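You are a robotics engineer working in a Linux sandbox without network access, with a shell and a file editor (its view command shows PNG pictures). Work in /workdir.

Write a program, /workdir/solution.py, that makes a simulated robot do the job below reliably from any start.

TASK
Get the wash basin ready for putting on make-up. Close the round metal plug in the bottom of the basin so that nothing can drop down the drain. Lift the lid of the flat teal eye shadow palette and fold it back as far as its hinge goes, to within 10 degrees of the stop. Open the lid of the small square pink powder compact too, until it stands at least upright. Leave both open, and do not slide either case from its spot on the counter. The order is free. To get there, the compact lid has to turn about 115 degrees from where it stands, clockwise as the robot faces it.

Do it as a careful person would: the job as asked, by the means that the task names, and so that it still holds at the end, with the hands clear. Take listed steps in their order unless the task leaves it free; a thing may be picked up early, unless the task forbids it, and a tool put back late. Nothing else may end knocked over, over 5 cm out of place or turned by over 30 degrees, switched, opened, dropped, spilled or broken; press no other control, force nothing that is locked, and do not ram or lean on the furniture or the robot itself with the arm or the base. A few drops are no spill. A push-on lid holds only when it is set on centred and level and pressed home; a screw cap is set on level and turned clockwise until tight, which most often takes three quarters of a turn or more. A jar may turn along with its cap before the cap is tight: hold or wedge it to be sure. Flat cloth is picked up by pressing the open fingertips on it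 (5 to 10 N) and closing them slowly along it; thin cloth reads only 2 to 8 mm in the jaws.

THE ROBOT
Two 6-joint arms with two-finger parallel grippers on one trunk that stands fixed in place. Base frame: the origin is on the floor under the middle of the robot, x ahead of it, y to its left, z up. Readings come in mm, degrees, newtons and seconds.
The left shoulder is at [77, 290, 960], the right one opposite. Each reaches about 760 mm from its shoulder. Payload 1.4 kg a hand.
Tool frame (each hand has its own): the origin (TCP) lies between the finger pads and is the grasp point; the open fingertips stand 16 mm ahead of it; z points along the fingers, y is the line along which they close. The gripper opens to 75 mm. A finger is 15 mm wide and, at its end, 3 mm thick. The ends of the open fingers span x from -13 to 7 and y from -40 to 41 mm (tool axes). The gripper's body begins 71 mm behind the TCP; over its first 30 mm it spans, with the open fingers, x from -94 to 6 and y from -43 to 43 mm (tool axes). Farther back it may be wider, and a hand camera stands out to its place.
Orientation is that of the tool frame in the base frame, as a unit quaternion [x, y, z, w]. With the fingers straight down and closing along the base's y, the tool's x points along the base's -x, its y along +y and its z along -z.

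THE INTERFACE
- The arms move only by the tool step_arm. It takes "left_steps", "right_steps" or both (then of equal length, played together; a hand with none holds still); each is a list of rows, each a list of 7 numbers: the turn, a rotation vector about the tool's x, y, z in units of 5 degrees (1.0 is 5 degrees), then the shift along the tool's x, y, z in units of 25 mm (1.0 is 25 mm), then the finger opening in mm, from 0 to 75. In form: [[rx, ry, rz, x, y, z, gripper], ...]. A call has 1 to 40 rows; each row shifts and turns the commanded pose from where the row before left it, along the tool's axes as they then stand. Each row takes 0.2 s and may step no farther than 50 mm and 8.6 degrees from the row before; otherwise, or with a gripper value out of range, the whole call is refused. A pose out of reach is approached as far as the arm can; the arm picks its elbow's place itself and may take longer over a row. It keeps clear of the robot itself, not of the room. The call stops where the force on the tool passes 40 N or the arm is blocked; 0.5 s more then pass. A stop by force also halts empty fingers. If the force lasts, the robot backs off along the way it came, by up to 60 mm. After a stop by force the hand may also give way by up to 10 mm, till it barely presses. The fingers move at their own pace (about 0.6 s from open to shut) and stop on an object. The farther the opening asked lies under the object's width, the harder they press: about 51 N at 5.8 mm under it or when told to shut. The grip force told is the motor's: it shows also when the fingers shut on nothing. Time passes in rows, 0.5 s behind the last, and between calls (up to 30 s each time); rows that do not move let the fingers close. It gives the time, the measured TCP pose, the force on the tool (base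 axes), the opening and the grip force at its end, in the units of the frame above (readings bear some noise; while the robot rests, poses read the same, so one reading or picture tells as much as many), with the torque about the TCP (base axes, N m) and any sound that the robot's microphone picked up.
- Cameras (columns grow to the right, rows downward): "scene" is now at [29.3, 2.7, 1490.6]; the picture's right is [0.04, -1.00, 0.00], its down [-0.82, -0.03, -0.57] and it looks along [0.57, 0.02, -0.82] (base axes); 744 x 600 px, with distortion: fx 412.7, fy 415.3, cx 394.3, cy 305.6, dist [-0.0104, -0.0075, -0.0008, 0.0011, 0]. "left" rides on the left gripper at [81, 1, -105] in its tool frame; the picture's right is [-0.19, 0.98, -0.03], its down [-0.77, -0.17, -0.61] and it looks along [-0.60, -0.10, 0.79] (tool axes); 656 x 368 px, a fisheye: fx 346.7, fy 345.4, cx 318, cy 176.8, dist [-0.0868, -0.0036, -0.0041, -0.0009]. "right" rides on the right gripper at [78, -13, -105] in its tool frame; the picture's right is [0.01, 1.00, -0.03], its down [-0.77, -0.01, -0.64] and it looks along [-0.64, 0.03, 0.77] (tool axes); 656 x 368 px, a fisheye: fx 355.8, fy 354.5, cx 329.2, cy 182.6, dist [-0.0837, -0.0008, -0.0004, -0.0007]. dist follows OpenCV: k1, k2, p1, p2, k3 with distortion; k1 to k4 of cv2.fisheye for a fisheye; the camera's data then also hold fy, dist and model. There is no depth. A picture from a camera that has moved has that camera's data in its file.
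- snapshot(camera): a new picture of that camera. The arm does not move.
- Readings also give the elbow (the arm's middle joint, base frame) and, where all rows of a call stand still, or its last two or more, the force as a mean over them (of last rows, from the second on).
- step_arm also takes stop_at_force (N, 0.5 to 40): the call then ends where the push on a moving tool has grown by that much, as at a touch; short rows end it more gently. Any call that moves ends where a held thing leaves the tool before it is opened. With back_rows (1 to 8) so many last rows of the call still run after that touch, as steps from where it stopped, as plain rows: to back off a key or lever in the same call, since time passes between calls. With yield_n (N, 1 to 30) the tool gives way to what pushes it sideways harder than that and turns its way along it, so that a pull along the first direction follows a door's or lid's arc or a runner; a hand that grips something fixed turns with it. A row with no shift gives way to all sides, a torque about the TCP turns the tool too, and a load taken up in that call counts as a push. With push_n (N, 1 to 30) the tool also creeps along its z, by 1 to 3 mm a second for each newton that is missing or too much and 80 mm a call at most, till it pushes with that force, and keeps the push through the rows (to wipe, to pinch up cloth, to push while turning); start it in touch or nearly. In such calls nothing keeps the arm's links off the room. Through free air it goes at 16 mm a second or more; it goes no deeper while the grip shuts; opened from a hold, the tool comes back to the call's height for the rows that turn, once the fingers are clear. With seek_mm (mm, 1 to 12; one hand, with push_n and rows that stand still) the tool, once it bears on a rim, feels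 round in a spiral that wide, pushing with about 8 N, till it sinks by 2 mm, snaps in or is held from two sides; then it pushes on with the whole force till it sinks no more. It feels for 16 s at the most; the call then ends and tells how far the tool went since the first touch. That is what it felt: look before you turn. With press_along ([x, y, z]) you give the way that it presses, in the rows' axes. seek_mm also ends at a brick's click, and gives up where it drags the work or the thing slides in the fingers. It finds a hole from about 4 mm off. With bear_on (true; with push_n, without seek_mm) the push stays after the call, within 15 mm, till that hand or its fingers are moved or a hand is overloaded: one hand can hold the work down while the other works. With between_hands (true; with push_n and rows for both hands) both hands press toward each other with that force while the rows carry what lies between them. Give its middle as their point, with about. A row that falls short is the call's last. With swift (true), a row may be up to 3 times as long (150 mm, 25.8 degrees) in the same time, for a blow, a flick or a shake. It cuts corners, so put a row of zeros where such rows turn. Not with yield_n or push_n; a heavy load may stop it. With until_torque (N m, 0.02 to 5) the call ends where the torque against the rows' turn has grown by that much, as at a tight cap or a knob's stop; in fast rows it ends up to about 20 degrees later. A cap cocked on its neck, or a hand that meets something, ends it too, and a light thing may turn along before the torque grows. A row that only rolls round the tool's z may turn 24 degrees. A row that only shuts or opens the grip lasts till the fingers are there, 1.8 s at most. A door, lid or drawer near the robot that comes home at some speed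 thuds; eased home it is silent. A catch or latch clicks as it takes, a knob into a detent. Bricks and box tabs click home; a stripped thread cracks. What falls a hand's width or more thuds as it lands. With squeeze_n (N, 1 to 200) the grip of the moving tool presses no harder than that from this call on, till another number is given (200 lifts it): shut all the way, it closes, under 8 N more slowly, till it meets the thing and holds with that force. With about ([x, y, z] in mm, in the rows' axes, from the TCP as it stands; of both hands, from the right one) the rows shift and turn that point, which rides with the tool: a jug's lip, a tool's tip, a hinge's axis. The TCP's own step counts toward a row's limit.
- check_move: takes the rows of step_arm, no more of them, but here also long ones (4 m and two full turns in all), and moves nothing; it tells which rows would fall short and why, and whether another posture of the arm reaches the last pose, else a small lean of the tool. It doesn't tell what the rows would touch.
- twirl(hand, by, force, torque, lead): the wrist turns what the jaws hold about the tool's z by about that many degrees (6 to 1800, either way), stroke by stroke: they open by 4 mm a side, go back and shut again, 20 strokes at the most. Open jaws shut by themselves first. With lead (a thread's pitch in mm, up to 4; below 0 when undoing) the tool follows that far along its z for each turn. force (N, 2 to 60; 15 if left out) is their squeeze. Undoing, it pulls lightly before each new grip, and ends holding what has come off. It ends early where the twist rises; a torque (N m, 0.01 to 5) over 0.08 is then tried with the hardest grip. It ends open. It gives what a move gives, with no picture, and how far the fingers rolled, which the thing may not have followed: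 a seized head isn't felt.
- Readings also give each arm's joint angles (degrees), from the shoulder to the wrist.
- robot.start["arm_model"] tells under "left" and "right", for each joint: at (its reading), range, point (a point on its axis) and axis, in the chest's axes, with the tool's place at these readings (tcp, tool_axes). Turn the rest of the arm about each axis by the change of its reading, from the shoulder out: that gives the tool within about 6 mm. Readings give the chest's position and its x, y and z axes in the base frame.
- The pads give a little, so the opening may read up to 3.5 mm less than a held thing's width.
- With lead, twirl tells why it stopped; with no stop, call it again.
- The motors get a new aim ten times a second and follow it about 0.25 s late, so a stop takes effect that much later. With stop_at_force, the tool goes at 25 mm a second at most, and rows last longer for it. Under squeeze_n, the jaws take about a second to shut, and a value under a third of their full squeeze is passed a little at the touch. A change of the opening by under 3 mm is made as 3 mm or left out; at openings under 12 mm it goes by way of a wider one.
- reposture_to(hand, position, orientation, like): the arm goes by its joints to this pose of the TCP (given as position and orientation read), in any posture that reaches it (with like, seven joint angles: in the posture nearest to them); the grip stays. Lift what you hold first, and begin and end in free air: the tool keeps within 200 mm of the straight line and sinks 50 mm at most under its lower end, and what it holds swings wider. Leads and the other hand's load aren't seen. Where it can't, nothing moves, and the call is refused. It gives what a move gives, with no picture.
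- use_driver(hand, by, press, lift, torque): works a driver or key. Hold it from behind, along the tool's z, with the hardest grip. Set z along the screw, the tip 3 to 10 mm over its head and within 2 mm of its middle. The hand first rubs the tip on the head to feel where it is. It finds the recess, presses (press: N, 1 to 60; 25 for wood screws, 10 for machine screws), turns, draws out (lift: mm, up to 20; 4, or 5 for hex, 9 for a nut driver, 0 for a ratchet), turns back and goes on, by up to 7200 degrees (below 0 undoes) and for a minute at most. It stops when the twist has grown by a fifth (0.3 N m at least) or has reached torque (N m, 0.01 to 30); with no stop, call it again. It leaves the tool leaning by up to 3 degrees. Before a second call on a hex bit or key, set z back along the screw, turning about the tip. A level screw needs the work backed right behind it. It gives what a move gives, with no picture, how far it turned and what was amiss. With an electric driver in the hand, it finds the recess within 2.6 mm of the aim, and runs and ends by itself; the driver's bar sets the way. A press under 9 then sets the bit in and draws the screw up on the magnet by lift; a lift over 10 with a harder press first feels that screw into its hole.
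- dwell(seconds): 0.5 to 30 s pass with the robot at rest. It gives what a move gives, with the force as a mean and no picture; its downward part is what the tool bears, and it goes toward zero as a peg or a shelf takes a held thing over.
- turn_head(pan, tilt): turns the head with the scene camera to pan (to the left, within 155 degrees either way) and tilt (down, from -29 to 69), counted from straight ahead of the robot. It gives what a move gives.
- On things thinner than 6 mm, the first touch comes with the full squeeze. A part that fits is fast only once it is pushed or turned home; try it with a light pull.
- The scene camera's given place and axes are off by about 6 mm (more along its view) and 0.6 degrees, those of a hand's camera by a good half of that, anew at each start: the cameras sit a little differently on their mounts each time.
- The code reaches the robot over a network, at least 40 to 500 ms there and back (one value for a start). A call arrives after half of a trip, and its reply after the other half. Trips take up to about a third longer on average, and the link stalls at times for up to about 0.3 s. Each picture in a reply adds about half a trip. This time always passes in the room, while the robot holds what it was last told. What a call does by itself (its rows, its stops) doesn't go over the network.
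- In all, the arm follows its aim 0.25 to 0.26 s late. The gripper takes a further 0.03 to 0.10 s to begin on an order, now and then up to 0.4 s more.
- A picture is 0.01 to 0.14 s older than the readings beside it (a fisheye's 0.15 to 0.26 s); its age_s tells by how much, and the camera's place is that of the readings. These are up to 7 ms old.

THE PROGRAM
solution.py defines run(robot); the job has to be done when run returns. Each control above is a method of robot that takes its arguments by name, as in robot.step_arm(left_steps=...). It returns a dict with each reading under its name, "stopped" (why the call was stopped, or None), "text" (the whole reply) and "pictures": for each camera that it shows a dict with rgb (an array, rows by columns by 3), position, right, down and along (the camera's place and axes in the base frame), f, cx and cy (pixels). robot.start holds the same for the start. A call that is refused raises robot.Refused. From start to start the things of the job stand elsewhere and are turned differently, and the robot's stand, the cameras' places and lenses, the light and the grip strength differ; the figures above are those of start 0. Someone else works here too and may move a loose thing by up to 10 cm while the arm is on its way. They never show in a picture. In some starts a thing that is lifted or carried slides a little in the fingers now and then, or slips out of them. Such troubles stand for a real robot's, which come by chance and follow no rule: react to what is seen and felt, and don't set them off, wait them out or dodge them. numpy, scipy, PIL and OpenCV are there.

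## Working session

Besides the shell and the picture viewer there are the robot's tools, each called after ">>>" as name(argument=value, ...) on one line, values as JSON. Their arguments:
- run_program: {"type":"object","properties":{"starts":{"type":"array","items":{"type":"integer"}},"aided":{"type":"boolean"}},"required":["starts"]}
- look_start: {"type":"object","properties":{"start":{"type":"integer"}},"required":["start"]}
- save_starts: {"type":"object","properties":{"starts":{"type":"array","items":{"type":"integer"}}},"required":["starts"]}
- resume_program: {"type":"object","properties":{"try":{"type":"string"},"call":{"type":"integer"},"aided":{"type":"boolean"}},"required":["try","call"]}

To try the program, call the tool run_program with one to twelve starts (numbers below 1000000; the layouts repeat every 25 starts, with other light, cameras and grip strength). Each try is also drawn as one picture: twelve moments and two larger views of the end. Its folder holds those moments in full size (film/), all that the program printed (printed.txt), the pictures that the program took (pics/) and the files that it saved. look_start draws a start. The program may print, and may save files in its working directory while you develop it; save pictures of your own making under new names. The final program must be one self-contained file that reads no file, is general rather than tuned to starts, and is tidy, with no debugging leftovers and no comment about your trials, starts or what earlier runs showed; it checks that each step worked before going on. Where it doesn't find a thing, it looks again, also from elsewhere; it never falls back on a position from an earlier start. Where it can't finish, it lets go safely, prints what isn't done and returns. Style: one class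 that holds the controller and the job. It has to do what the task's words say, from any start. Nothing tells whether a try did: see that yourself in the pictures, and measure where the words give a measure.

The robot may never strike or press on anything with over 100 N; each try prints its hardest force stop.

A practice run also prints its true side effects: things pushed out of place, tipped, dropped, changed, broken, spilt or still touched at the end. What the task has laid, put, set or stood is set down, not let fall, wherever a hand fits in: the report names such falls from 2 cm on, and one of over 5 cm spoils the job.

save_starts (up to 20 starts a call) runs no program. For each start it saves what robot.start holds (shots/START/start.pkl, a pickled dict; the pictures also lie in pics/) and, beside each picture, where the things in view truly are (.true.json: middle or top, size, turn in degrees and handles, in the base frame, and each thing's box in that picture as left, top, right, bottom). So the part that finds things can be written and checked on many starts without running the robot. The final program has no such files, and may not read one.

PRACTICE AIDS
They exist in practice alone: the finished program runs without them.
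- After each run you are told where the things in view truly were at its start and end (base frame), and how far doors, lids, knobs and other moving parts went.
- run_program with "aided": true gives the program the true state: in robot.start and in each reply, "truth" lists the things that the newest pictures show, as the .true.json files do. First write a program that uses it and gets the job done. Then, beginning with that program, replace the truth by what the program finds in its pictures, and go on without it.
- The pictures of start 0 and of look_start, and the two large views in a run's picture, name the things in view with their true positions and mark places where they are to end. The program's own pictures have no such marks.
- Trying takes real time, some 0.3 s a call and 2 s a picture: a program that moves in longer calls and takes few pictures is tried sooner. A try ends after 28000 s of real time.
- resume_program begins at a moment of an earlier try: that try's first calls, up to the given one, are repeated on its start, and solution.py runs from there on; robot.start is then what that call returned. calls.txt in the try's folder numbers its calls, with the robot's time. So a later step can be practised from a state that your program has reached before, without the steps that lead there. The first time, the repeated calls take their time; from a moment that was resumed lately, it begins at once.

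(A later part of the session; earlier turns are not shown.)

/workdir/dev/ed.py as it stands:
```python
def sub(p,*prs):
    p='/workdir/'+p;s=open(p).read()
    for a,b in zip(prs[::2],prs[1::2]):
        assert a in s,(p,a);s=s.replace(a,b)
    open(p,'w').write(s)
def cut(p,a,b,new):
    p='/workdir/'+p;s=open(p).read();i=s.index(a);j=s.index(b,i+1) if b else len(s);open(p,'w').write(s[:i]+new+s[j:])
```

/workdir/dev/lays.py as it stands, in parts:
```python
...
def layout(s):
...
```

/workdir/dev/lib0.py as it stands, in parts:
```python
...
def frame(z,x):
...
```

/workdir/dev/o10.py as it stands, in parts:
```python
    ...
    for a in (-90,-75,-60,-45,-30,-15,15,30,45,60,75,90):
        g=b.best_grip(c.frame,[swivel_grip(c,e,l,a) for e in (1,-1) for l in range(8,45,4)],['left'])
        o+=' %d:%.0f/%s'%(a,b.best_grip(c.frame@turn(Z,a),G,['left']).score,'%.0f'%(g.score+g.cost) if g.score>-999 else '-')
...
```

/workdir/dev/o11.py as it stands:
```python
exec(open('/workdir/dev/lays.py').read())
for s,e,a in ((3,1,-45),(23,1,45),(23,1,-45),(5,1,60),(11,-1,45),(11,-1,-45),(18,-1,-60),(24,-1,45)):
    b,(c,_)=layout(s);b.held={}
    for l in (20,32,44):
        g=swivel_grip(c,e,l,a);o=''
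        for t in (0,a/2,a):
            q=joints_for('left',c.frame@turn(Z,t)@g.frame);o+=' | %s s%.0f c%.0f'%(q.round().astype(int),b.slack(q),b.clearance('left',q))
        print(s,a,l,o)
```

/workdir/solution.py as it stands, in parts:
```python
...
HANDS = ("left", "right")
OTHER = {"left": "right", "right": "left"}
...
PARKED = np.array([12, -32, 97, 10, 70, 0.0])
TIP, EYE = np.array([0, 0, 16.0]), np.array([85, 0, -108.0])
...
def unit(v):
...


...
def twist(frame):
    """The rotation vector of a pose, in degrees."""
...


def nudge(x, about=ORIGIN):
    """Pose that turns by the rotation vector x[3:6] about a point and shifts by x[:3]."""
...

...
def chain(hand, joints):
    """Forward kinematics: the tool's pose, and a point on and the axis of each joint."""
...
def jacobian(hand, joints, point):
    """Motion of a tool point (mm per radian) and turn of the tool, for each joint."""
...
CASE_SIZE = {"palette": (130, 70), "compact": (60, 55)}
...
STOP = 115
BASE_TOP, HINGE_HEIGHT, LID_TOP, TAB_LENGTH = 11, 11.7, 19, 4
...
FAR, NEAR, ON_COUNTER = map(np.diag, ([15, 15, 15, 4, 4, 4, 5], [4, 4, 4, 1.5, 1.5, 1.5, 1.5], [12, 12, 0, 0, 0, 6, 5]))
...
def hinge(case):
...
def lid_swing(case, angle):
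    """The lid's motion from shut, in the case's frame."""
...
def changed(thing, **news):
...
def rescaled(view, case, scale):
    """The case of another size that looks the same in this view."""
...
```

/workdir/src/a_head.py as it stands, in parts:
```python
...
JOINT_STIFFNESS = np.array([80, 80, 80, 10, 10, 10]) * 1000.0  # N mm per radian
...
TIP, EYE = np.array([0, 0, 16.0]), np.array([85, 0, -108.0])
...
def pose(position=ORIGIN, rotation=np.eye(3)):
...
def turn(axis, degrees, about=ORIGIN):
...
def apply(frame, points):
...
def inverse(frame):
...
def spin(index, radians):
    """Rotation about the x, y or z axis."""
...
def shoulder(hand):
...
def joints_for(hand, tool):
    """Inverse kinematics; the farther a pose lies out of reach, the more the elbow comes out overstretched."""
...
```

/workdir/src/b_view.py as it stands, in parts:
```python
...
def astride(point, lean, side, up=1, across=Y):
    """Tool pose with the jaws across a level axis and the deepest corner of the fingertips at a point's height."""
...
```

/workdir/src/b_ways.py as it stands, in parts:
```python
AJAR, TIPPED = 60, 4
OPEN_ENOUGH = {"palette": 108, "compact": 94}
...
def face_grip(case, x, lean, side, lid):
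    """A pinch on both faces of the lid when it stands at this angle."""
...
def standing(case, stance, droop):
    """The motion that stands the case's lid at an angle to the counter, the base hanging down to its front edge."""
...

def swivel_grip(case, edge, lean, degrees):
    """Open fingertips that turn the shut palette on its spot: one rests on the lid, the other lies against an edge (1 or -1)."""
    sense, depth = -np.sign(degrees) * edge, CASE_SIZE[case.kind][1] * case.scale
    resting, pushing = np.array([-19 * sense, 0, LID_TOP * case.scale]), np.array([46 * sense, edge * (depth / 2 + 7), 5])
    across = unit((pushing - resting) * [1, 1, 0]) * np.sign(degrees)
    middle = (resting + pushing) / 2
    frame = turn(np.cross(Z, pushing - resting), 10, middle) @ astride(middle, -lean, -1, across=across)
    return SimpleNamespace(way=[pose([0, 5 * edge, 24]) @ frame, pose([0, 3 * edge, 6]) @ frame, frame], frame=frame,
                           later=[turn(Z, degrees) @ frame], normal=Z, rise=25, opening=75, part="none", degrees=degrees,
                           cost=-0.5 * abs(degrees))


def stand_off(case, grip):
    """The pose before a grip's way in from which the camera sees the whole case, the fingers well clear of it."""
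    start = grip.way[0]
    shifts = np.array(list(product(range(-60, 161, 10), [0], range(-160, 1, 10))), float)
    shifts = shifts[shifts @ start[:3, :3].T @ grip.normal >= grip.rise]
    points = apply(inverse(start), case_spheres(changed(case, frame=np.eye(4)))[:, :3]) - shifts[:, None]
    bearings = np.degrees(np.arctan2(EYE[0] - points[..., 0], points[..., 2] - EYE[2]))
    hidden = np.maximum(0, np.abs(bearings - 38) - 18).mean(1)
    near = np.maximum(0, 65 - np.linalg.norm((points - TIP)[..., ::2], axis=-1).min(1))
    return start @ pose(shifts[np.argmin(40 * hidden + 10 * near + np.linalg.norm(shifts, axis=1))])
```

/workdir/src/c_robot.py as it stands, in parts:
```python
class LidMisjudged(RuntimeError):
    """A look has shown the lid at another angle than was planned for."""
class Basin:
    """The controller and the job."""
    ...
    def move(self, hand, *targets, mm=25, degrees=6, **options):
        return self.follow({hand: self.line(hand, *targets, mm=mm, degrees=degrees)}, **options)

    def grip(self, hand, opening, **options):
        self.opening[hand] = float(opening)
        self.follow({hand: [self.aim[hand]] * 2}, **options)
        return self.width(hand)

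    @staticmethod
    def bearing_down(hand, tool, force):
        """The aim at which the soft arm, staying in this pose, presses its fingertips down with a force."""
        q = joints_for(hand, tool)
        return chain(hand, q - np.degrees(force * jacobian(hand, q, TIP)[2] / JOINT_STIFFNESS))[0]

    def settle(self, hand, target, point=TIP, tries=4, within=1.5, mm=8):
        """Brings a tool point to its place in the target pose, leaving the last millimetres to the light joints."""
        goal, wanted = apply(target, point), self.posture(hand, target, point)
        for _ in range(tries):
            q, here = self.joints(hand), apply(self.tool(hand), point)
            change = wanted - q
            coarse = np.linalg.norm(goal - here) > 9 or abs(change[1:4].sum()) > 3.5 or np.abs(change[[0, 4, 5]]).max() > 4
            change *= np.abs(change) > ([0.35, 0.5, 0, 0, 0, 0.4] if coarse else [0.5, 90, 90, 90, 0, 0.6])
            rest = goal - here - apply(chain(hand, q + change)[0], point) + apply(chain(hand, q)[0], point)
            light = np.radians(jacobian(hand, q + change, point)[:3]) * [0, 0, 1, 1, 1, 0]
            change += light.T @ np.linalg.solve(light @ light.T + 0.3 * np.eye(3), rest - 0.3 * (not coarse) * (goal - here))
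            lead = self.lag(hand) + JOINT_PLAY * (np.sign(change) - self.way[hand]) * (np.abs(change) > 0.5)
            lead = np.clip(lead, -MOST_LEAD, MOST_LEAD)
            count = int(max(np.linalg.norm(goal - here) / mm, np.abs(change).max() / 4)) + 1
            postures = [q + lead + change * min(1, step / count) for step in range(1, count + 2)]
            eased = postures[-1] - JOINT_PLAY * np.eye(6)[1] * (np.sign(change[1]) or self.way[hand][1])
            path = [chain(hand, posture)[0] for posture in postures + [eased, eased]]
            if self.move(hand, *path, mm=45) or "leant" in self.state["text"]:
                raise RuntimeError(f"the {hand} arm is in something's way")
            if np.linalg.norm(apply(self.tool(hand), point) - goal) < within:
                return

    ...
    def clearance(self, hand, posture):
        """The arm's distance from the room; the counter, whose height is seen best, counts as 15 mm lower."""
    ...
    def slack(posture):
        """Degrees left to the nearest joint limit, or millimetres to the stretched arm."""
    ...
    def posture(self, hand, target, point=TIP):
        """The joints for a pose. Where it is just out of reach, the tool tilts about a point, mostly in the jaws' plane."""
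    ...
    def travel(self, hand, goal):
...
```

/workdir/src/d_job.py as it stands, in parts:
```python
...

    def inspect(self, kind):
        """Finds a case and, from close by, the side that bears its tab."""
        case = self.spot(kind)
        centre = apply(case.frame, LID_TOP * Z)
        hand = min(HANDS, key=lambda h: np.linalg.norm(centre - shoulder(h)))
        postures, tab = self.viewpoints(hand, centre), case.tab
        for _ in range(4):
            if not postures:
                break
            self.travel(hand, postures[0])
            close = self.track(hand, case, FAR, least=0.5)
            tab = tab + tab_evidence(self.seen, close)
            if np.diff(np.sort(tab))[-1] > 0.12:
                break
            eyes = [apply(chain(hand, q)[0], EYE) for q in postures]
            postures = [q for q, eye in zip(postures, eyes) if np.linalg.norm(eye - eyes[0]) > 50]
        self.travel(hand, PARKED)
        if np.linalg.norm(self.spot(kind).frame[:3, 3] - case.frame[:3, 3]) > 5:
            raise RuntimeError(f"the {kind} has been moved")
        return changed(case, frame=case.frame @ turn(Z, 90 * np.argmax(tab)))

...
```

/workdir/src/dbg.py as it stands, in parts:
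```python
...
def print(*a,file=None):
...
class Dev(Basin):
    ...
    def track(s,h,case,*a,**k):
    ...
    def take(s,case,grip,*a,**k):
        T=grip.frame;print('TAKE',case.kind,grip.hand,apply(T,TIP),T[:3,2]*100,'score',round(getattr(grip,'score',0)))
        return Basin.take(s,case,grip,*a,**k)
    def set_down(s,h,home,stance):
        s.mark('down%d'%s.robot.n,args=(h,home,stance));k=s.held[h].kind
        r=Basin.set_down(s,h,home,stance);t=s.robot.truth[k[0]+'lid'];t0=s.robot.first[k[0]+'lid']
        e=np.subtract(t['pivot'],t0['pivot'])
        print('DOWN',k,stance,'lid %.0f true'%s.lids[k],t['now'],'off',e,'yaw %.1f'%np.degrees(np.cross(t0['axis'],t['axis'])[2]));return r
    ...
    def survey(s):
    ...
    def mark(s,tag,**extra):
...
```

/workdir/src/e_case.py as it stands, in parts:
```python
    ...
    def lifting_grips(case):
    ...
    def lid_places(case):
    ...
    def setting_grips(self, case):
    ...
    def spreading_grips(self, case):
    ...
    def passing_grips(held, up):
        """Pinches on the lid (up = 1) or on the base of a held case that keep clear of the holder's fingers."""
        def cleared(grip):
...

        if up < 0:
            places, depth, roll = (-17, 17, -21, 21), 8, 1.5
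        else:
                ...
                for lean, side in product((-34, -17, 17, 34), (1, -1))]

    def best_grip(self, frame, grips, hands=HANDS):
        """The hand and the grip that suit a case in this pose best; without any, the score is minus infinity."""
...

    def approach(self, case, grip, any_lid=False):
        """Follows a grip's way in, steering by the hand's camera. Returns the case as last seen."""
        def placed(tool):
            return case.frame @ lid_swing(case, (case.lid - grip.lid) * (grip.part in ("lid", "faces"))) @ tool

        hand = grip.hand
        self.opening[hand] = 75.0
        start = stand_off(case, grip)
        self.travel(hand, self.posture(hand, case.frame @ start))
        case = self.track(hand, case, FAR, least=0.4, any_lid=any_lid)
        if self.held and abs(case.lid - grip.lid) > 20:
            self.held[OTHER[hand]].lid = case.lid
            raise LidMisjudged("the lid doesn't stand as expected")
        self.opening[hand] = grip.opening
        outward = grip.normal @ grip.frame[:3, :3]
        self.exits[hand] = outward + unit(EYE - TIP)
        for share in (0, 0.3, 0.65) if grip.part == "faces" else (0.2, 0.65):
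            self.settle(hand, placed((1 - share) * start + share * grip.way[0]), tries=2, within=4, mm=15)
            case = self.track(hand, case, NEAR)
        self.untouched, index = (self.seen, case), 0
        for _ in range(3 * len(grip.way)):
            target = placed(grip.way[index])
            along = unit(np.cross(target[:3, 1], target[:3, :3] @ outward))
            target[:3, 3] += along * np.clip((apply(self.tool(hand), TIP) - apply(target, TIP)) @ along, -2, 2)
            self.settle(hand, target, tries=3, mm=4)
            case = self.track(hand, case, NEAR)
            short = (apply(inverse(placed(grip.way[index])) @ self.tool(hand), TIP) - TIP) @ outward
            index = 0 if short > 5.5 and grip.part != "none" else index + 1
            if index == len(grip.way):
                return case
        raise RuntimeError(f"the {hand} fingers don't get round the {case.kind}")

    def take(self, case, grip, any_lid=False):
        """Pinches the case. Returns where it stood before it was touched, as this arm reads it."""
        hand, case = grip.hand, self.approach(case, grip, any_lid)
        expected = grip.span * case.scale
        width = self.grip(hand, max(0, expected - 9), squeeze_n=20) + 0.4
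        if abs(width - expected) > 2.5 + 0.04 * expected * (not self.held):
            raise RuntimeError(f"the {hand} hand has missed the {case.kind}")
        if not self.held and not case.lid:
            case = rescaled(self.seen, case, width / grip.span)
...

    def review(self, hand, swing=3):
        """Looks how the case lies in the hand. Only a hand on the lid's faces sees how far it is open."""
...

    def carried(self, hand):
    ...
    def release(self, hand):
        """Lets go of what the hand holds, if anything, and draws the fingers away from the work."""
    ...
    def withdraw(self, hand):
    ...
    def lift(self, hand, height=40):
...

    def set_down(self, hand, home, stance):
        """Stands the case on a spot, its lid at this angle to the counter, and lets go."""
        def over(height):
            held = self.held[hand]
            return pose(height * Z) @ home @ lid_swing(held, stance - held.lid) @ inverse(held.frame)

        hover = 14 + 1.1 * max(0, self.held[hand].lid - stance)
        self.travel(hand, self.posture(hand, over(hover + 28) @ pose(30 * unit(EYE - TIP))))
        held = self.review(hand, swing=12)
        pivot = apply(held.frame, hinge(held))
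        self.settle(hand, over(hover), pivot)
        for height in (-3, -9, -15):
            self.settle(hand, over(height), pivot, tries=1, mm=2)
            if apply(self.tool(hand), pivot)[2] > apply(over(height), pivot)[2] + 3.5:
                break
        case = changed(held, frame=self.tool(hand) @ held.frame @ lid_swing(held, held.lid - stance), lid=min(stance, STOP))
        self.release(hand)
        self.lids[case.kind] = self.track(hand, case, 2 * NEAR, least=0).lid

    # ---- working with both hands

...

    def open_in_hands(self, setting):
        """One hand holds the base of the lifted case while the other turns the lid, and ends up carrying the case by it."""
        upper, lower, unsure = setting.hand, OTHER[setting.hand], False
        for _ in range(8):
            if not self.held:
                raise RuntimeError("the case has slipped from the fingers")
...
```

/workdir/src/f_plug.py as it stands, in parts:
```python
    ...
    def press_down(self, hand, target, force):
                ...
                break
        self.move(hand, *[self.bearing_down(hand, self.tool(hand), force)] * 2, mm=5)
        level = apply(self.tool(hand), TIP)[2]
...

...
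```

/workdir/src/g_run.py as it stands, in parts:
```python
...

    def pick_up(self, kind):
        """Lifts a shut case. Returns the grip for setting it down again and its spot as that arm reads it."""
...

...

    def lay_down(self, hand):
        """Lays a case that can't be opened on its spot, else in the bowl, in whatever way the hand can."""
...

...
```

```bash
cd /workdir && python - <<'P'
exec(open('dev/ed.py').read())
sub('src/b_ways.py','astride(middle, -lean, -1, across=across)','astride(middle, -lean, 1, across=across)')
sub('dev/o11.py','(20,32,44)','(28,40,52)')
sub('dev/o10.py','range(8,45,4)','range(16,57,4)')
P
python dev/o11.py;python dev/o10.py 3 5 11 18 23 24 6 13 22 9 16 | grep ' now '
```

```text
3 -45 28  | [  6  51  70  33 104  47] s55 c-21 | [ 3 51 69 30 92 24] s58 c-35 | [ 0 56 59 36 80  2] s41 c-35
3 -45 40  | [ 10  45  84  17 115  47] s63 c-5 | [ 5 43 89  7 98 25] s75 c-26 | [ 0 46 84 10 80  4] s72 c-36
3 -45 52  | [ 13  43  94   0 126  46] s52 c13 | [  7  40 103 -14 104  24] s72 c-17 | [  0  42 101 -14  81   6] s74 c-36
23 45 28  | [  5  52  65  34  93 -15] s52 c66 | [  8  60  50  45 105   7] s26 c78 | [  9  90 -12  84 114  31] s-14 c73
23 45 40  | [  4  42  87   9  89 -16] s76 c50 | [  9  47  78  17 107   5] s71 c50 | [ 11  59  55  38 121  27] s33 c50
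23 45 52  | [  3  38 103 -14  85 -17] s72 c21 | [  9  42  96  -8 108   1] s70 c21 | [ 13  51  77  11 127  22] s51 c21
23 -45 28  | [  3  50  67  38 107  53] s50 c22 | [-1 50 69 32 95 30] s56 c1 | [-4 54 62 36 83  7] s45 c-7
23 -45 40  | [  6  45  80  24 118  54] s60 c42 | [  1  42  88  11 102  30] s76 c14 | [-4 44 85 11 85  9] s74 c-3
23 -45 52  | [ 10  44  89  10 130  53] s48 c21 | [  4  38 102 -10 110  29] s68 c21 | [ -3  39 102 -13  87  10] s73 c3
5 60 28  | [ 10 106 -40  85  84 -32] s-57 c50 | [ 14 111 -49  90 100  -3] s-77 c44 | [ 15 119 -65 107 113  27] s-121 c30
5 60 40  | [  8  95 -14  60  76 -32] s-16 c46 | [ 13 100 -23  63  99  -5] s-27 c43 | [ 17 112 -49  86 119  24] s-77 c29
5 60 52  | [  6  67  48  15  68 -30] s24 c21 | [13 69 46 13 98 -7] s21 c21 | [ 18 104 -28  60 124  18] s-34 c14
11 45 28  | [-39  48  74  30  99  -5] s58 c37 | [-37  56  57  44 110  18] s37 c34 | [-36  86  -2  83 117  42] s-5 c38
11 45 40  | [-39  39  94   6  98  -6] s79 c49 | [-35  46  81  19 114  15] s64 c55 | [-33  58  56  44 126  40] s34 c57
11 45 52  | [-39  35 110 -17  96  -8] s65 c19 | [-34  40  99  -6 117  11] s61 c71 | [-31  51  76  21 134  35] s44 c55
11 -45 28  | [-42  45  77  35 110  60] s53 c33 | [-46  43  81  27  98  35] s61 c15 | [-49  46  77  28  85  13] s60 c-14
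11 -45 40  | [-38  42  86  24 122  61] s56 c57 | [-43  37  96   8 107  36] s71 c38 | [-48  38  96   5  89  14] s79 c5
11 -45 52  | [-34  42  93  13 134  61] s44 c55 | [-39  35 108 -11 116  34] s62 c55 | [-47  34 111 -18  93  15] s64 c19
18 -60 28  | [ 13 110 -48  92 103  45] s-76 c41 | [ 10 111 -51  90  87  15] s-83 c40 | [  8 118 -64 102  72 -14] s-118 c28
18 -60 40  | [ 16 103 -32  74 113  44] s-42 c51 | [ 11 102 -28  66  91  16] s-35 c40 | [  7 110 -46  80  69 -11] s-70 c29
18 -60 52  | [ 19  95 -10  51 123  42] s-12 c54 | [12 73 37 18 95 16] s10 c34 | [  6 101 -21  52  66  -7] s-24 c16
24 45 28  | [ 13 113 -53  91  97  -8] s-87 c39 | [ 15 118 -63 101 108  14] s-115 c30 | [ 15 122 -72 115 116  38] s-145 c20
24 45 40  | [ 12 103 -30  66  95 -10] s-37 c39 | [ 16 110 -44  78 111  11] s-66 c31 | [ 17 119 -62  98 123  34] s-113 c30
24 45 52  | [ 12  74  36  18  92 -11] s9 c20 | [ 16 100 -18  50 113   7] s-20 c16 | [ 19 114 -48  77 131  28] s-74 c4
3 k1.01 now -inf  -90:-7/- -75:7/- -60:17/- -45:11/- -30:-15/- -15:-/- 15:-/1 30:-/-20 45:-125/-49 60:-82/-86 75:-58/- 90:-7/-
5 k1.02 now -inf  -90:12/- -75:12/- -60:-4/- -45:-4/- -30:-/-35 -15:-/8 15:-/9 30:-/7 45:-/-53 60:-3/- 75:12/- 90:12/-
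11 k0.96 now -inf  -90:18/- -75:18/- -60:18/-59 -45:12/9 -30:-107/25 -15:-/25 15:-112/25 30:-10/25 45:8/25 60:14/4 75:18/- 90:18/-
18 k1.05 now -inf  -90:16/- -75:15/- -60:-5/- -45:-/- -30:-/- -15:-/- 15:-/-22 30:-/-81 45:-27/- 60:-3/- 75:4/- 90:16/-
23 k1.08 now -inf  -90:18/- -75:18/- -60:17/- -45:11/-78 -30:-/6 -15:-/21 15:-64/25 30:-5/25 45:14/25 60:16/14 75:18/- 90:18/-
24 k0.98 now -inf  -90:-9/- -75:-1/- -60:-/- -45:-/- -30:-/- -15:-/- 15:-/-77 30:-72/- 45:-6/- 60:2/- 75:1/- 90:-9/-
6 k0.99 now -12  -90:18/-90 -75:18/4 -60:4/19 -45:-/25 -30:-115/25 -15:-62/25 15:7/25 30:16/25 45:18/- 60:18/- 75:18/- 90:18/-
13 k1.00 now -11  -90:11/- -75:-4/- -60:-/- -45:-/- -30:-/- -15:-163/- 15:16/12 30:18/- 45:18/- 60:18/- 75:16/- 90:11/-
22 k1.04 now -8  -90:18/- -75:5/-74 -60:-/2 -45:-/16 -30:-/16 -15:-122/16 15:10/25 30:14/24 45:18/- 60:18/- 75:18/- 90:17/-
9 k1.00 now -8  -90:-/- -75:3/- -60:17/- -45:18/- -30:15/- -15:10/- 15:-/- 30:-/- 45:-/- 60:-/- 75:-/- 90:-/-
16 k1.00 now -14  -90:-/- -75:-/- -60:-/- -45:-/- -30:-/- -15:-/- 15:-1/- 30:3/- 45:-5/- 60:6/- 75:-/- 90:-/-
```

```bash
cd /workdir && cat > dev/o12.py <<'P'
exec(open('/workdir/dev/lays.py').read())
def touch(b,p):
    best=(-99,)
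    yaw=np.arctan2(*(p-shoulder('left'))[1::-1])
    for lean,az,roll in product(range(20,76,5),(-30,-15,0,15,30),range(-120,121,15)):
        R=spin(2,yaw+np.radians(az))@spin(1,np.radians(180-lean))@spin(2,np.radians(roll))
        q=joints_for('left',pose(p-R@TIP,R));s=b.slack(q)
        if s>3:
            g=b.clearance('left',q);best=max(best,(min(s,25)-2*max(0,14-s)-max(0,35-g)-5*max(0,19-g)-.1*lean,lean,roll,s,g))
    return '%4.0f'%best[0]+('(%d %d s%.0f g%.0f)'%best[1:] if best[1:] else '')
for s,A in ((3,(0,-25,-50)),(5,(0,35,70,-35,-70)),(18,(0,-35,-70,35,70)),(24,(0,30,55))):
    b,(c,_)=layout(s);b.held={}
    for a in A:
        f=c.frame@turn(Z,a);o='';n=-np.sign(f[:2,1]@(f[:2,3]-shoulder('left')[:2]))
        for x in (-50,50,-30,30):
            p=apply(f,[x,20*n,19]);o+=' | %.0f '%np.hypot(*(p-shoulder('left'))[:2])+touch(b,p)
        print(s,a,'wall %.0f'%(apply(inverse(b.room)@f,np.array(list(product((-65,65),(-35,35),[0])))*c.scale)[:,1].max()),o,flush=True)
P
python dev/o12.py
```

```text
3 0 wall 344  | 573   22(25 60 s26 g36) | 548  -70(65 45 s49 g7) | 567   22(25 45 s26 g35) | 552    6(60 45 s52 g22)
3 -25 wall 345  | 551   22(25 75 s34 g41) | 570  -99 | 553   22(25 60 s26 g40) | 565  -25(60 45 s52 g14)
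3 -50 wall 347  | 533   23(20 60 s27 g38) | 593  -99 | 544   22(35 60 s61 g36) | 580  -37(65 45 s50 g12)
5 0 wall 340  | 682   20(45 75 s31 g38) | 680   20(55 45 s29 g36) | 681   20(45 75 s33 g38) | 680   20(45 75 s26 g36)
5 35 wall 321  | 714   19(60 105 s25 g38) | 655   21(40 105 s30 g41) | 702   20(55 60 s30 g51) | 666   21(40 90 s30 g38)
5 70 wall 316  | 741   10(70 -30 s23 g29) | 646   22(35 90 s31 g48) | 722   18(65 -30 s31 g35) | 665   21(40 90 s32 g42)
5 -35 wall 331  | 655   21(40 105 s29 g41) | 713   11(60 -45 s21 g31) | 666   21(40 90 s30 g42) | 701   19(60 -30 s25 g40)
5 -70 wall 339  | 646   22(35 90 s31 g48) | 740   -8(70 -45 s16 g19) | 664   21(40 90 s32 g42) | 721   12(70 -30 s28 g29)
18 0 wall 332  | 690   20(50 60 s25 g35) | 709   20(55 90 s31 g50) | 692   20(50 -60 s28 g35) | 704   20(50 90 s26 g69)
18 -35 wall 331  | 721   13(70 -15 s20 g37) | 680   20(45 90 s31 g62) | 712   19(60 -30 s26 g37) | 687   20(45 90 s26 g68)
18 -70 wall 335  | 751    1(75 -30 s22 g22) | 664   21(40 90 s31 g69) | 733   12(70 -30 s30 g29) | 681   20(45 90 s31 g52)
18 35 wall 306  | 668   21(40 90 s27 g41) | 741   18(65 90 s25 g40) | 682   20(45 90 s31 g44) | 726   19(60 90 s30 g50)
18 70 wall 320  | 665   21(40 90 s30 g71) | 764  -22(75 -30 s9 g23) | 685   20(45 90 s29 g66) | 744   16(75 -15 s24 g34)
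24 0 wall 327  | 677   20(50 60 s39 g36) | 719   20(55 90 s25 g55) | 684   20(50 60 s31 g36) | 710   20(55 75 s28 g51)
24 30 wall 303  | 662   21(40 90 s32 g39) | 745   18(70 75 s25 g36) | 678   20(45 75 s26 g37) | 728   18(65 75 s34 g36)
24 55 wall 316  | 662   21(40 90 s32 g41) | 761  -12(75 -30 s12 g23) | 682   20(45 -75 s31 g37) | 741    9(70 -30 s23 g29)
```

```bash
cd /workdir && python - <<'P'
exec(open('dev/ed.py').read())
cut('src/b_ways.py','def swivel_grip','def stand_off','''def fingertip_stroke(rotation, start, end, cost):
    """Shut fingertips that come down on a point of the shut lid and draw it to another."""
    frame = pose(start + 4 * abs(rotation[2, 0]) * Z, rotation) @ pose(-TIP)
    return SimpleNamespace(way=[pose(16 * Z) @ frame], frame=frame, later=[pose(end - start) @ frame], normal=Z, rise=20,
                           opening=0, part="none", cost=cost)


''')
cut('src/c_robot.py','    @staticmethod\n    def bearing_down','    def settle','''    @staticmethod
    def loaded(hand, tool, force):
        """The aim at which the soft arm, staying in this pose, exerts a force with its fingertips."""
        q = joints_for(hand, tool)
        return chain(hand, q + np.degrees(force @ jacobian(hand, q, TIP)[:3] / JOINT_STIFFNESS))[0]

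''')
sub('src/f_plug.py','self.bearing_down(hand, self.tool(hand), force)','self.loaded(hand, self.tool(hand), -force * Z)')
cut('src/e_case.py','    def approach','    def review','''    def approach(self, case, grip, any_lid=False):
        """Follows a grip's way in, steering by the hand's camera. Returns the case as last seen."""
        def placed(tool):
            return case.frame @ lid_swing(case, case.lid - grip.lid if grip.part in ("lid", "faces") else 0) @ tool

        if grip.score == -np.inf:
            raise RuntimeError(f"the {case.kind} is out of the fingers' reach")
        hand, planned = grip.hand, case
        self.opening[hand] = 75.0
        start = stand_off(case, grip)
        self.travel(hand, self.posture(hand, case.frame @ start))
        case = self.track(hand, case, FAR, least=0.4, any_lid=any_lid)
        if self.held and abs(case.lid - grip.lid) > 20:
            self.held[OTHER[hand]].lid = case.lid
            raise LidMisjudged("the lid doesn't stand as expected")
        self.homes.setdefault(case.kind, planned)
        self.opening[hand] = grip.opening
        outward = grip.normal @ grip.frame[:3, :3]
        self.exits[hand] = outward + unit(EYE - TIP)
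        for share in (0.2, 0.65) if grip.rise > 10 else (0, 0.3, 0.65):
            self.settle(hand, placed((1 - share) * start + share * grip.way[0]), tries=2, within=4, mm=15)
            case = self.track(hand, case, NEAR)
        self.untouched, way, index = (self.seen, case), [*grip.way, grip.way[-1]], 0
        for _ in range(3 * len(way)):
            target = placed(way[index])
            along = unit(np.cross(target[:3, 1], target[:3, :3] @ outward))
            target[:3, 3] += along * np.clip((apply(self.tool(hand), TIP) - apply(target, TIP)) @ along, -1, 1)
            self.settle(hand, target, tries=3, mm=4)
            case = self.track(hand, case, NEAR)
            miss = apply(inverse(placed(way[index])) @ self.tool(hand), TIP) - TIP
            index = 0 if miss @ outward > 5.5 and grip.part != "none" else index + 1
            if index >= len(way) - (np.linalg.norm(miss) < 3):
                return case
        raise RuntimeError(f"the {hand} fingers don't get round the {case.kind}")

    def take(self, case, grip, any_lid=False):
        """Pinches the case. Returns where it stood before it was touched, as this arm reads it."""
        case, hand = self.approach(case, grip, any_lid), grip.hand
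        expected = grip.span * case.scale
        width = self.grip(hand, max(0, expected - 9), squeeze_n=20) + 0.4
        if width < expected - 6:
            self.grip(hand, grip.opening)
            self.settle(hand, self.tool(hand) @ pose(-6 * unit(self.exits[hand])), tries=2, mm=4)
            width = self.grip(hand, max(0, expected - 9), squeeze_n=20) + 0.4
        if abs(width - expected) > 2.5 + 0.04 * expected * (not self.held):
            raise RuntimeError(f"the {hand} hand has missed the {case.kind}")
        if not self.held and not case.lid:
            case = rescaled(self.seen, case, width / grip.span)
        width = self.grip(hand, 0, squeeze_n=200)
        self.held[hand] = changed(case, frame=inverse(self.tool(hand)) @ case.frame, grip=grip, width=width)
        self.review(hand)
        return rescaled(*self.untouched, case.scale).frame

''')
cut('src/e_case.py','    def set_down','    # ---- working with both','''    def set_down(self, hand, home, stance):
        """Stands the case on a spot, front edge first and its lid at this angle to the counter, and lets go."""
        def over(height, droop=0):
            return pose(height * Z) @ home @ standing(held, stance, droop) @ inverse(held.frame)

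        held = self.held[hand]
        self.travel(hand, self.posture(hand, over(42, max(0, held.lid - stance)) @ pose(30 * unit(EYE - TIP))))
        held = self.review(hand, swing=12)
        pivot, droop = apply(held.frame, hinge(held)), max(0, held.lid - stance)
        self.settle(hand, over(14, droop), pivot)
        for angle in np.arange(droop, 10, -12):
            self.settle(hand, over(2, angle), pivot, tries=1, mm=3)
        for height in (-3, -9, -15):
            self.settle(hand, over(height), pivot, tries=1, mm=2)
            if apply(self.tool(hand), pivot)[2] > apply(over(height), pivot)[2] + 3.5:
                break
        self.lids[held.kind] = min(stance, held.lid, STOP)
        self.release(hand)

''')
sub('src/e_case.py','(-17, 17, -21, 21), 8, 1.5','(-18, 18, -21, 21), 8, 1.5','for _ in range(8):\n            if not self.held','for _ in range(14):\n            if not self.held')
cut('src/g_run.py','    def pick_up','    def lay_down','''    def stroke(self, case, goal, end):
        """Draws one end (1 or -1) of the shut palette to where it lies in the goal pose, with a fingertip on the lid."""
        hand, strokes = self.nearer_hand(case), []
        bearing = np.arctan2(*(case.frame[:3, 3] - shoulder(hand))[1::-1])
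        near = -15 * np.sign(case.frame[:2, 1] @ [np.cos(bearing), np.sin(bearing)])
        for x, lean, azimuth, roll in product((48, 32, 14), range(20, 76, 5), range(-30, 31, 15), range(-105, 106, 15)):
            rotation = spin(2, bearing + np.radians(azimuth)) @ spin(1, np.radians(180 - lean)) @ spin(2, np.radians(roll))
            slant, start = np.degrees(np.arccos(rotation[2] @ unit(EYE - TIP))), np.array([end * x, near, LID_TOP]) * case.scale
            strokes.append(fingertip_stroke(case.frame[:3, :3].T @ rotation, start, apply(inverse(case.frame) @ goal, start),
                                            0.2 * slant + 3 * max(0, slant - 72) - 0.8 * x))
        stroke = self.best_grip(case.frame, strokes, [hand])
        first, last = self.approach(case, stroke).frame @ [stroke.frame, stroke.later[0]]
        shift = (last - first)[:3, 3] * [1, 1, 0]
        self.settle(hand, pose(-2 * Z) @ first, tries=1, mm=4)
        way = [self.loaded(hand, pose(share * shift) @ first, 1.3 * bool(share) * unit(shift) - 3.2 * Z)
               for share in (0, 0.25, 0.5, 0.75, 1, 1)]
        self.move(hand, *way, mm=4)
        self.move(hand, self.tool(hand), pose(35 * Z) @ self.tool(hand), mm=8)
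        self.withdraw(hand)

    def swivel(self, case):
        """Turns the palette on its spot if the jaws can't get across it as it lies. Returns it as it then lies."""
        grips, start = self.lifting_grips(case), case.frame
        if case.kind == "compact" or self.best_grip(start, grips).score > -22:
            return case
        spot = pose(self.homes.get(case.kind, case).frame[:3, 3], start[:3, :3])
        goal = max(range(-90, 91, 10), key=lambda angle: self.best_grip(spot @ turn(Z, angle), grips).score - 0.3 * abs(angle))
        end = np.sign(goal * start[:3, 1] @ (shoulder(self.nearer_hand(case)) - start[:3, 3])) or 1
        for count in range(12):
            turned = twist(inverse(start) @ case.frame)[2]
            if abs(goal - turned) < 7 or self.best_grip(case.frame, grips).score > 8:
                break
            most = 18 if count else 10
            self.stroke(case, spot @ turn(Z, turned + np.clip(goal - turned, -most, most)), end * (-1) ** count)
            self.travel(self.nearer_hand(case), PARKED)
            found = self.spot(case.kind)
            case = changed(found, frame=found.frame @ turn(Z, 180 * (found.frame[:3, 1] @ case.frame[:3, 1] < 0)))
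        return case

    def pick_up(self, kind):
        """Lifts a shut case. Returns the grip for setting it down again and its spot as that arm reads it."""
        case = self.swivel(self.inspect(kind))
        home = self.homes.get(kind, case).frame
        lifting, setting = max(([self.best_grip(case.frame, self.lifting_grips(case), [hand]),
                                 self.best_grip(home, self.setting_grips(case), [hand])] for hand in HANDS),
                               key=lambda pair: pair[0].score + pair[1].score)
        if setting.score == -np.inf:
            raise RuntimeError("no hand could set it down open")
        spot = self.take(case, lifting)
        self.lift(lifting.hand)
        return setting, spot @ inverse(case.frame) @ home

    def straighten(self, case):
        """Lifts the open case by its lid and sets it on its spot anew."""
        error = inverse(case.frame) @ self.homes[case.kind].frame
        grip = self.best_grip(case.frame, [face_grip(case, *place, case.lid) for place in self.lid_places(case)])
        self.take(case, grip)
        spot = self.carried(grip.hand).frame @ nudge(0.8 * np.r_[error[:3, 3], twist(error)])
        self.lift(grip.hand, 20 + STOP - case.lid)
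        self.review(grip.hand, swing=30)
        self.set_down(grip.hand, spot, case.lid + TIPPED / 2)

    def spread(self, case):
        """Turns the half-open lid farther back by parting the fingers between it and the base."""
        grip = self.best_grip(case.frame, self.spreading_grips(case))
        case, hand = self.approach(case, grip), grip.hand
        for tool in grip.later:
            self.settle(hand, case.frame @ tool, tries=2, mm=4)
            self.grip(hand, 2 * np.linalg.norm((tool - grip.frame)[:3, 3]))
        self.exits[hand] = unit(EYE - TIP) + 0.7 * unit(apply(tool, TIP) * [0, 1, 1] - hinge(case)) @ tool[:3, :3]
        self.grip(hand, self.opening[hand] - 10)
        self.withdraw(hand)
        fits = [self.track(hand, changed(case, lid=lid), 1.5 * NEAR, least=0) for lid in np.linspace(case.lid, STOP - 2, 3)]
        self.lids[case.kind] = min(fits, key=lambda fit: fit.miss).lid

    def open_case(self, kind):
        if self.lids.get(kind, 0) < 25:
            setting, spot = self.pick_up(kind)
            self.open_in_hands(setting)
            self.set_down(setting.hand, spot, setting.lid)
        for attempt in range(6):
            home = self.homes[kind]
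            case = self.from_above(changed(home, lid=self.lids[kind]))
            error, self.lids[kind] = inverse(case.frame) @ home.frame, case.lid
            if max(np.linalg.norm(error[:2, 3]), abs(twist(error)[2])) > 14 + attempt:
                self.straighten(case)
            elif case.lid < OPEN_ENOUGH[kind]:
                self.spread(case)
            else:
                return
        raise RuntimeError("it doesn't stay wide open on its spot")

''')
sub('src/d_job.py','''        hand = min(HANDS, key=lambda h: np.linalg.norm(centre - shoulder(h)))
''','''        hand = self.nearer_hand(case)
''','    def inspect(','''    @staticmethod
    def nearer_hand(case):
        return min(HANDS, key=lambda hand: np.linalg.norm(case.frame[:3, 3] - shoulder(hand)))

    def inspect(''')
cut('src/dbg.py','        r=Basin.set_down','    def open_in_hands','''        Basin.set_down(s,h,home,stance);print('DOWN',k,round(stance))
    def where(s,k):
        t=s.robot.truth.get(k[0]+'lid');t0=s.robot.first.get(k[0]+'lid')
        if not t: return ''
        c=[np.add(x['pivot'],np.cross(Z,x['axis'])*CASE_SIZE[k][1]/2) for x in (t0,t)]
        return 'true %.0f off %s yaw %.0f'%(t['now'],(c[1]-c[0]).round(),np.degrees(np.arctan2(np.cross(t0['axis'],t['axis'])[2],np.dot(t0['axis'],t['axis']))))
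    def from_above(s,case):
        f=Basin.from_above(s,case);e=inverse(case.frame)@f.frame
        print('SEEN',f.kind,'lid %.0f'%f.lid,(f.frame-case.frame)[:2,3].round(),twist(e)[2].round(),s.where(f.kind));return f
    def stroke(s,case,goal,end):
        h=s.homes.get(case.kind,case).frame
        print('STROKE',end,'at',(case.frame-h)[:2,3].round(),twist(inverse(h)@case.frame)[2].round(),'to',twist(inverse(h)@goal)[2].round(),s.where(case.kind));Basin.stroke(s,case,goal,end)
    def spread(s,case):
        s.mark('spread%d'%s.robot.n,args=(case,));print('SPREAD');Basin.spread(s,case)
''')
sub('src/dbg.py',"T=grip.frame;print('TAKE'","T=getattr(grip,'frame',np.eye(4));print('TAKE'","case.kind,grip.hand,apply","case.kind,getattr(grip,'hand',0),apply","round(getattr(grip,'score',0))","np.round(grip.score)")
P
cat > dev/j8.py <<'P'
def job(b):
    b.survey()
    b.attempt("closing the plug", b.close_plug)
    b.attempt("palette", b.open_case, "palette")
P
src/mk j8; python -m pyflakes solution.py 2>/dev/null | head
```

```text
(no output)
```

>>> run_program(starts=[23,18], aided=true)

```text
start 23: the program ran to its end; ended at 459 s after 240 calls; force stops 0; side effects: palette was pushed out of place; picture: runs/071_start23/film.png
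truly, at the start (base frame, mm): basin stopper middle [700.0, 42.0, 709.0], slid to 14.0 (shut 0.0, open 14.0); compact lid middle [638.0, 289.0, 824.0], turned to -0.0 degrees (shut 0.0, open 115.0); compact lid middle [705.0, -204.0, 821.0], turned to -0.0 degrees (shut 0.0, open 115.0); bathroom light switch middle [456.0, 392.0, 1211.0], turned to 50.0 degrees (shut 0.0, open 50.0); fan switch middle [508.0, 388.0, 1201.0], turned to -0.0 degrees (shut 0.0, open 50.0); tip-out tray middle [501.0, 97.0, 673.0], turned to -0.0 degrees (shut 0.0, open 40.0)
truly, at the end (base frame, mm): basin stopper middle [700.0, 42.0, 695.0], slid to 0.0 (shut 0.0, open 14.0); compact lid middle [688.0, 128.0, 724.0], turned to -0.0 degrees (shut 0.0, open 115.0); compact lid middle [705.0, -204.0, 821.0], turned to -0.0 degrees (shut 0.0, open 115.0); bathroom light switch middle [456.0, 392.0, 1211.0], turned to 50.0 degrees (shut 0.0, open 50.0); fan switch middle [508.0, 388.0, 1201.0], turned to -0.0 degrees (shut 0.0, open 50.0)
truly, parts that move: basin stopper slides from 0 (shut) to 14 (open) mm: 14 at the start, -0 to 14 on the way, 0 at the end; compact lid turns from 0 (shut) to 115 (open) degrees: -0 at the start, -0 to -0 on the way, -0 at the end; compact lid turns from 0 (shut) to 115 (open) degrees: -0 at the start, -0 to -0 on the way, -0 at the end; bathroom light switch turns from 0 (shut) to 50 (open) degrees: 50 at the start, 50 to 50 on the way, 50 at the end; fan switch turns from 0 (shut) to 50 (open) degrees: -0 at the start, -0 to -0 on the way, -0 at the end; tip-out tray turns from 0 (shut) to 40 (open) degrees: -0 at the start, -0 to -0 on the way, -0 at the end; compact lid turns from 0 (shut) to 115 (open) degrees: -0 at the start, -0 to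 -0 on the way, -0 at the end; hot basin tap turns from 0 (shut) to 120 (open) degrees: 0 at the start, 0 to 0 on the way, 0 at the end

start 18: the program ran to its end; ended at 496 s after 281 calls; force stops 0; side effects: palette tipped; palette was pushed out of place; palette/lid is still touched; picture: runs/071_start18/film.png
truly, at the start (base frame, mm): basin stopper middle [552.0, -23.0, 710.0], slid to 14.0 (shut 0.0, open 14.0); compact lid middle [314.0, -96.0, 822.0], turned to -0.0 degrees (shut 0.0, open 115.0); powder compact middle [315.0, -96.0, 813.0], turned -102.0 degrees; soap pump middle [468.0, -222.0, 982.0], slid to -0.0 (shut 0.0, open 12.0); soap bottle middle [462.0, -226.0, 885.0], turned -173.0 degrees; bath soap box middle [507.0, -298.0, 1065.0], turned -137.0 degrees; small rubber duck middle [548.0, -244.0, 1068.0], turned -167.0 degrees; tip-out tray middle [444.0, 152.0, 674.0], turned to -0.0 degrees (shut 0.0, open 40.0); toothbrush middle [596.0, -243.0, 1140.0], turned -47.0 degrees; cold basin tap middle [595.0, -192.0, 856.0], turned to 0.0 degrees (shut 0.0, open 120.0)
truly, at the end (base frame, mm): basin stopper middle [552.0, -23.0, 696.0], slid to 0.0 (shut 0.0, open 14.0); compact lid middle [345.0, 170.0, 1409.0], turned to -0.0 degrees (shut 0.0, open 115.0); compact lid middle [314.0, -96.0, 822.0], turned to -0.0 degrees (shut 0.0, open 115.0); eye shadow palette middle [354.0, 165.0, 1409.0], turned -128.0 degrees; toothbrush middle [596.0, -243.0, 1140.0], turned -47.0 degrees; bath soap box middle [507.0, -298.0, 1065.0], turned -137.0 degrees; small rubber duck middle [548.0, -244.0, 1068.0], turned -167.0 degrees; bathroom light switch middle [611.0, 400.0, 1212.0], turned to 50.0 degrees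 (shut 0.0, open 50.0); soap pump middle [468.0, -222.0, 982.0], slid to -0.0 (shut 0.0, open 12.0); fan switch middle [646.0, 362.0, 1203.0], turned to -0.0 degrees (shut 0.0, open 50.0); right mirror door middle [469.0, -273.0, 1738.0], slid to 0.0 (shut 0.0, open 225.0)
truly, parts that move: basin stopper slides from 0 (shut) to 14 (open) mm: 14 at the start, -0 to 14 on the way, 0 at the end; compact lid turns from 0 (shut) to 115 (open) degrees: -0 at the start, -0 to -0 on the way, -0 at the end; soap pump slides from 0 (shut) to 12 (open) mm: -0 at the start, -0 to -0 on the way, -0 at the end; tip-out tray turns from 0 (shut) to 40 (open) degrees: -0 at the start, -0 to -0 on the way, -0 at the end; cold basin tap turns from 0 (shut) to 120 (open) degrees: 0 at the start, 0 to 0 on the way, 0 at the end; bathroom light switch turns from 0 (shut) to 50 (open) degrees: 50 at the start, 50 to 50 on the way, 50 at the end; fan switch turns from 0 (shut) to 50 (open) degrees: -0 at the start, -0 to -0 on the way, -0 at the end; compact lid turns from 0 (shut) to 115 (open) degrees: -0 at the start, -0 to -0 on the way, -0 at the end
```

```bash
cd /workdir && dev/tr 071
```

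```text
== runs/071_start18 281 496.3 s step_arm
ROOM [-3.5 -8.6 -7. ] 0.0
PRESS left 7 aim [552.3 -17.7 693.7] level 696
DROP 16.5
STROKE 1.0 at [0. 0.] 0.0 to -10.0 true -0 off [0. 0. 0.] yaw 0
STROKE -1.0 at [-0.  0.] -0.0 to -18.0 true -0 off [0. 1. 0.] yaw 0
STROKE 1.0 at [3. 0.] -3.0 to -21.0 true -0 off [2. 1. 0.] yaw -2
STROKE -1.0 at [2. 0.] -3.0 to -21.0 true -0 off [2. 0. 0.] yaw -3
STROKE 1.0 at [ 6. -0.] -5.0 to -23.0 true -0 off [5. 0. 0.] yaw -5
STROKE -1.0 at [3. 1.] -9.0 to -27.0 true -0 off [1. 0. 0.] yaw -9
158 TEXT left hand out of reach, approached as far as the arm can: row 11 (row 11: the arm is stretched; short by 8.0 mm and 0.0 degrees)
STROKE 1.0 at [14. -1.] -17.0 to -35.0 true -0 off [12. -0.  0.] yaw -17
STROKE -1.0 at [12. -1.] -18.0 to -36.0 true -0 off [11.  0.  0.] yaw -18
200 TEXT left hand out of reach, approached as far as the arm can: row 11 (row 11: the arm is stretched; short by 8.0 mm and 0.0 degrees)
STROKE 1.0 at [15. -1.] -21.0 to -39.0 true -0 off [13. -1.  0.] yaw -21
Trying again: palette, as the left hand has missed the palette.
Trying again: palette, as the palette is nowhere to be seen.
Not done: palette, as the palette is nowhere to be seen.
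== runs/071_start23 240 458.6 s step_arm
ROOM [ 8.9 10.8 -6. ] -0.4
PRESS left 7 aim [700.2  39.2 693.5] level 697
DROP 14.5
STROKE 1.0 at [0. 0.] 0.0 to 10.0 true -0 off [0. 0. 0.] yaw 0
STROKE -1.0 at [-1. -1.] 2.0 to 20.0 true -0 off [-1.  1.  0.] yaw 1
STROKE 1.0 at [-0. -3.] 4.0 to 22.0 true -0 off [ 1. -2.  0.] yaw 4
STROKE -1.0 at [-3. -5.] 7.0 to 25.0 true -0 off [-2. -5.  0.] yaw 7
STROKE 1.0 at [  2. -11.] 13.0 to 31.0 true -0 off [  3. -10.   0.] yaw 12
STROKE -1.0 at [  1. -11.] 13.0 to 31.0 true -0 off [  2. -10.   0.] yaw 12
STROKE 1.0 at [  4. -14.] 15.0 to 33.0 true -0 off [  4. -13.   0.] yaw 14
STROKE -1.0 at [ -1. -12.] 16.0 to 34.0 true -0 off [  0. -10.   0.] yaw 14
STROKE 1.0 at [  4. -15.] 18.0 to 36.0 true -0 off [  4. -13.   0.] yaw 16
STROKE -1.0 at [  3. -13.] 18.0 to 36.0 true -0 off [  4. -11.   0.] yaw 16
Trying again: palette, as the left camera has lost the palette.
Trying again: palette, as the left camera has lost the palette.
Not done: palette, as the left camera has lost the palette.
```

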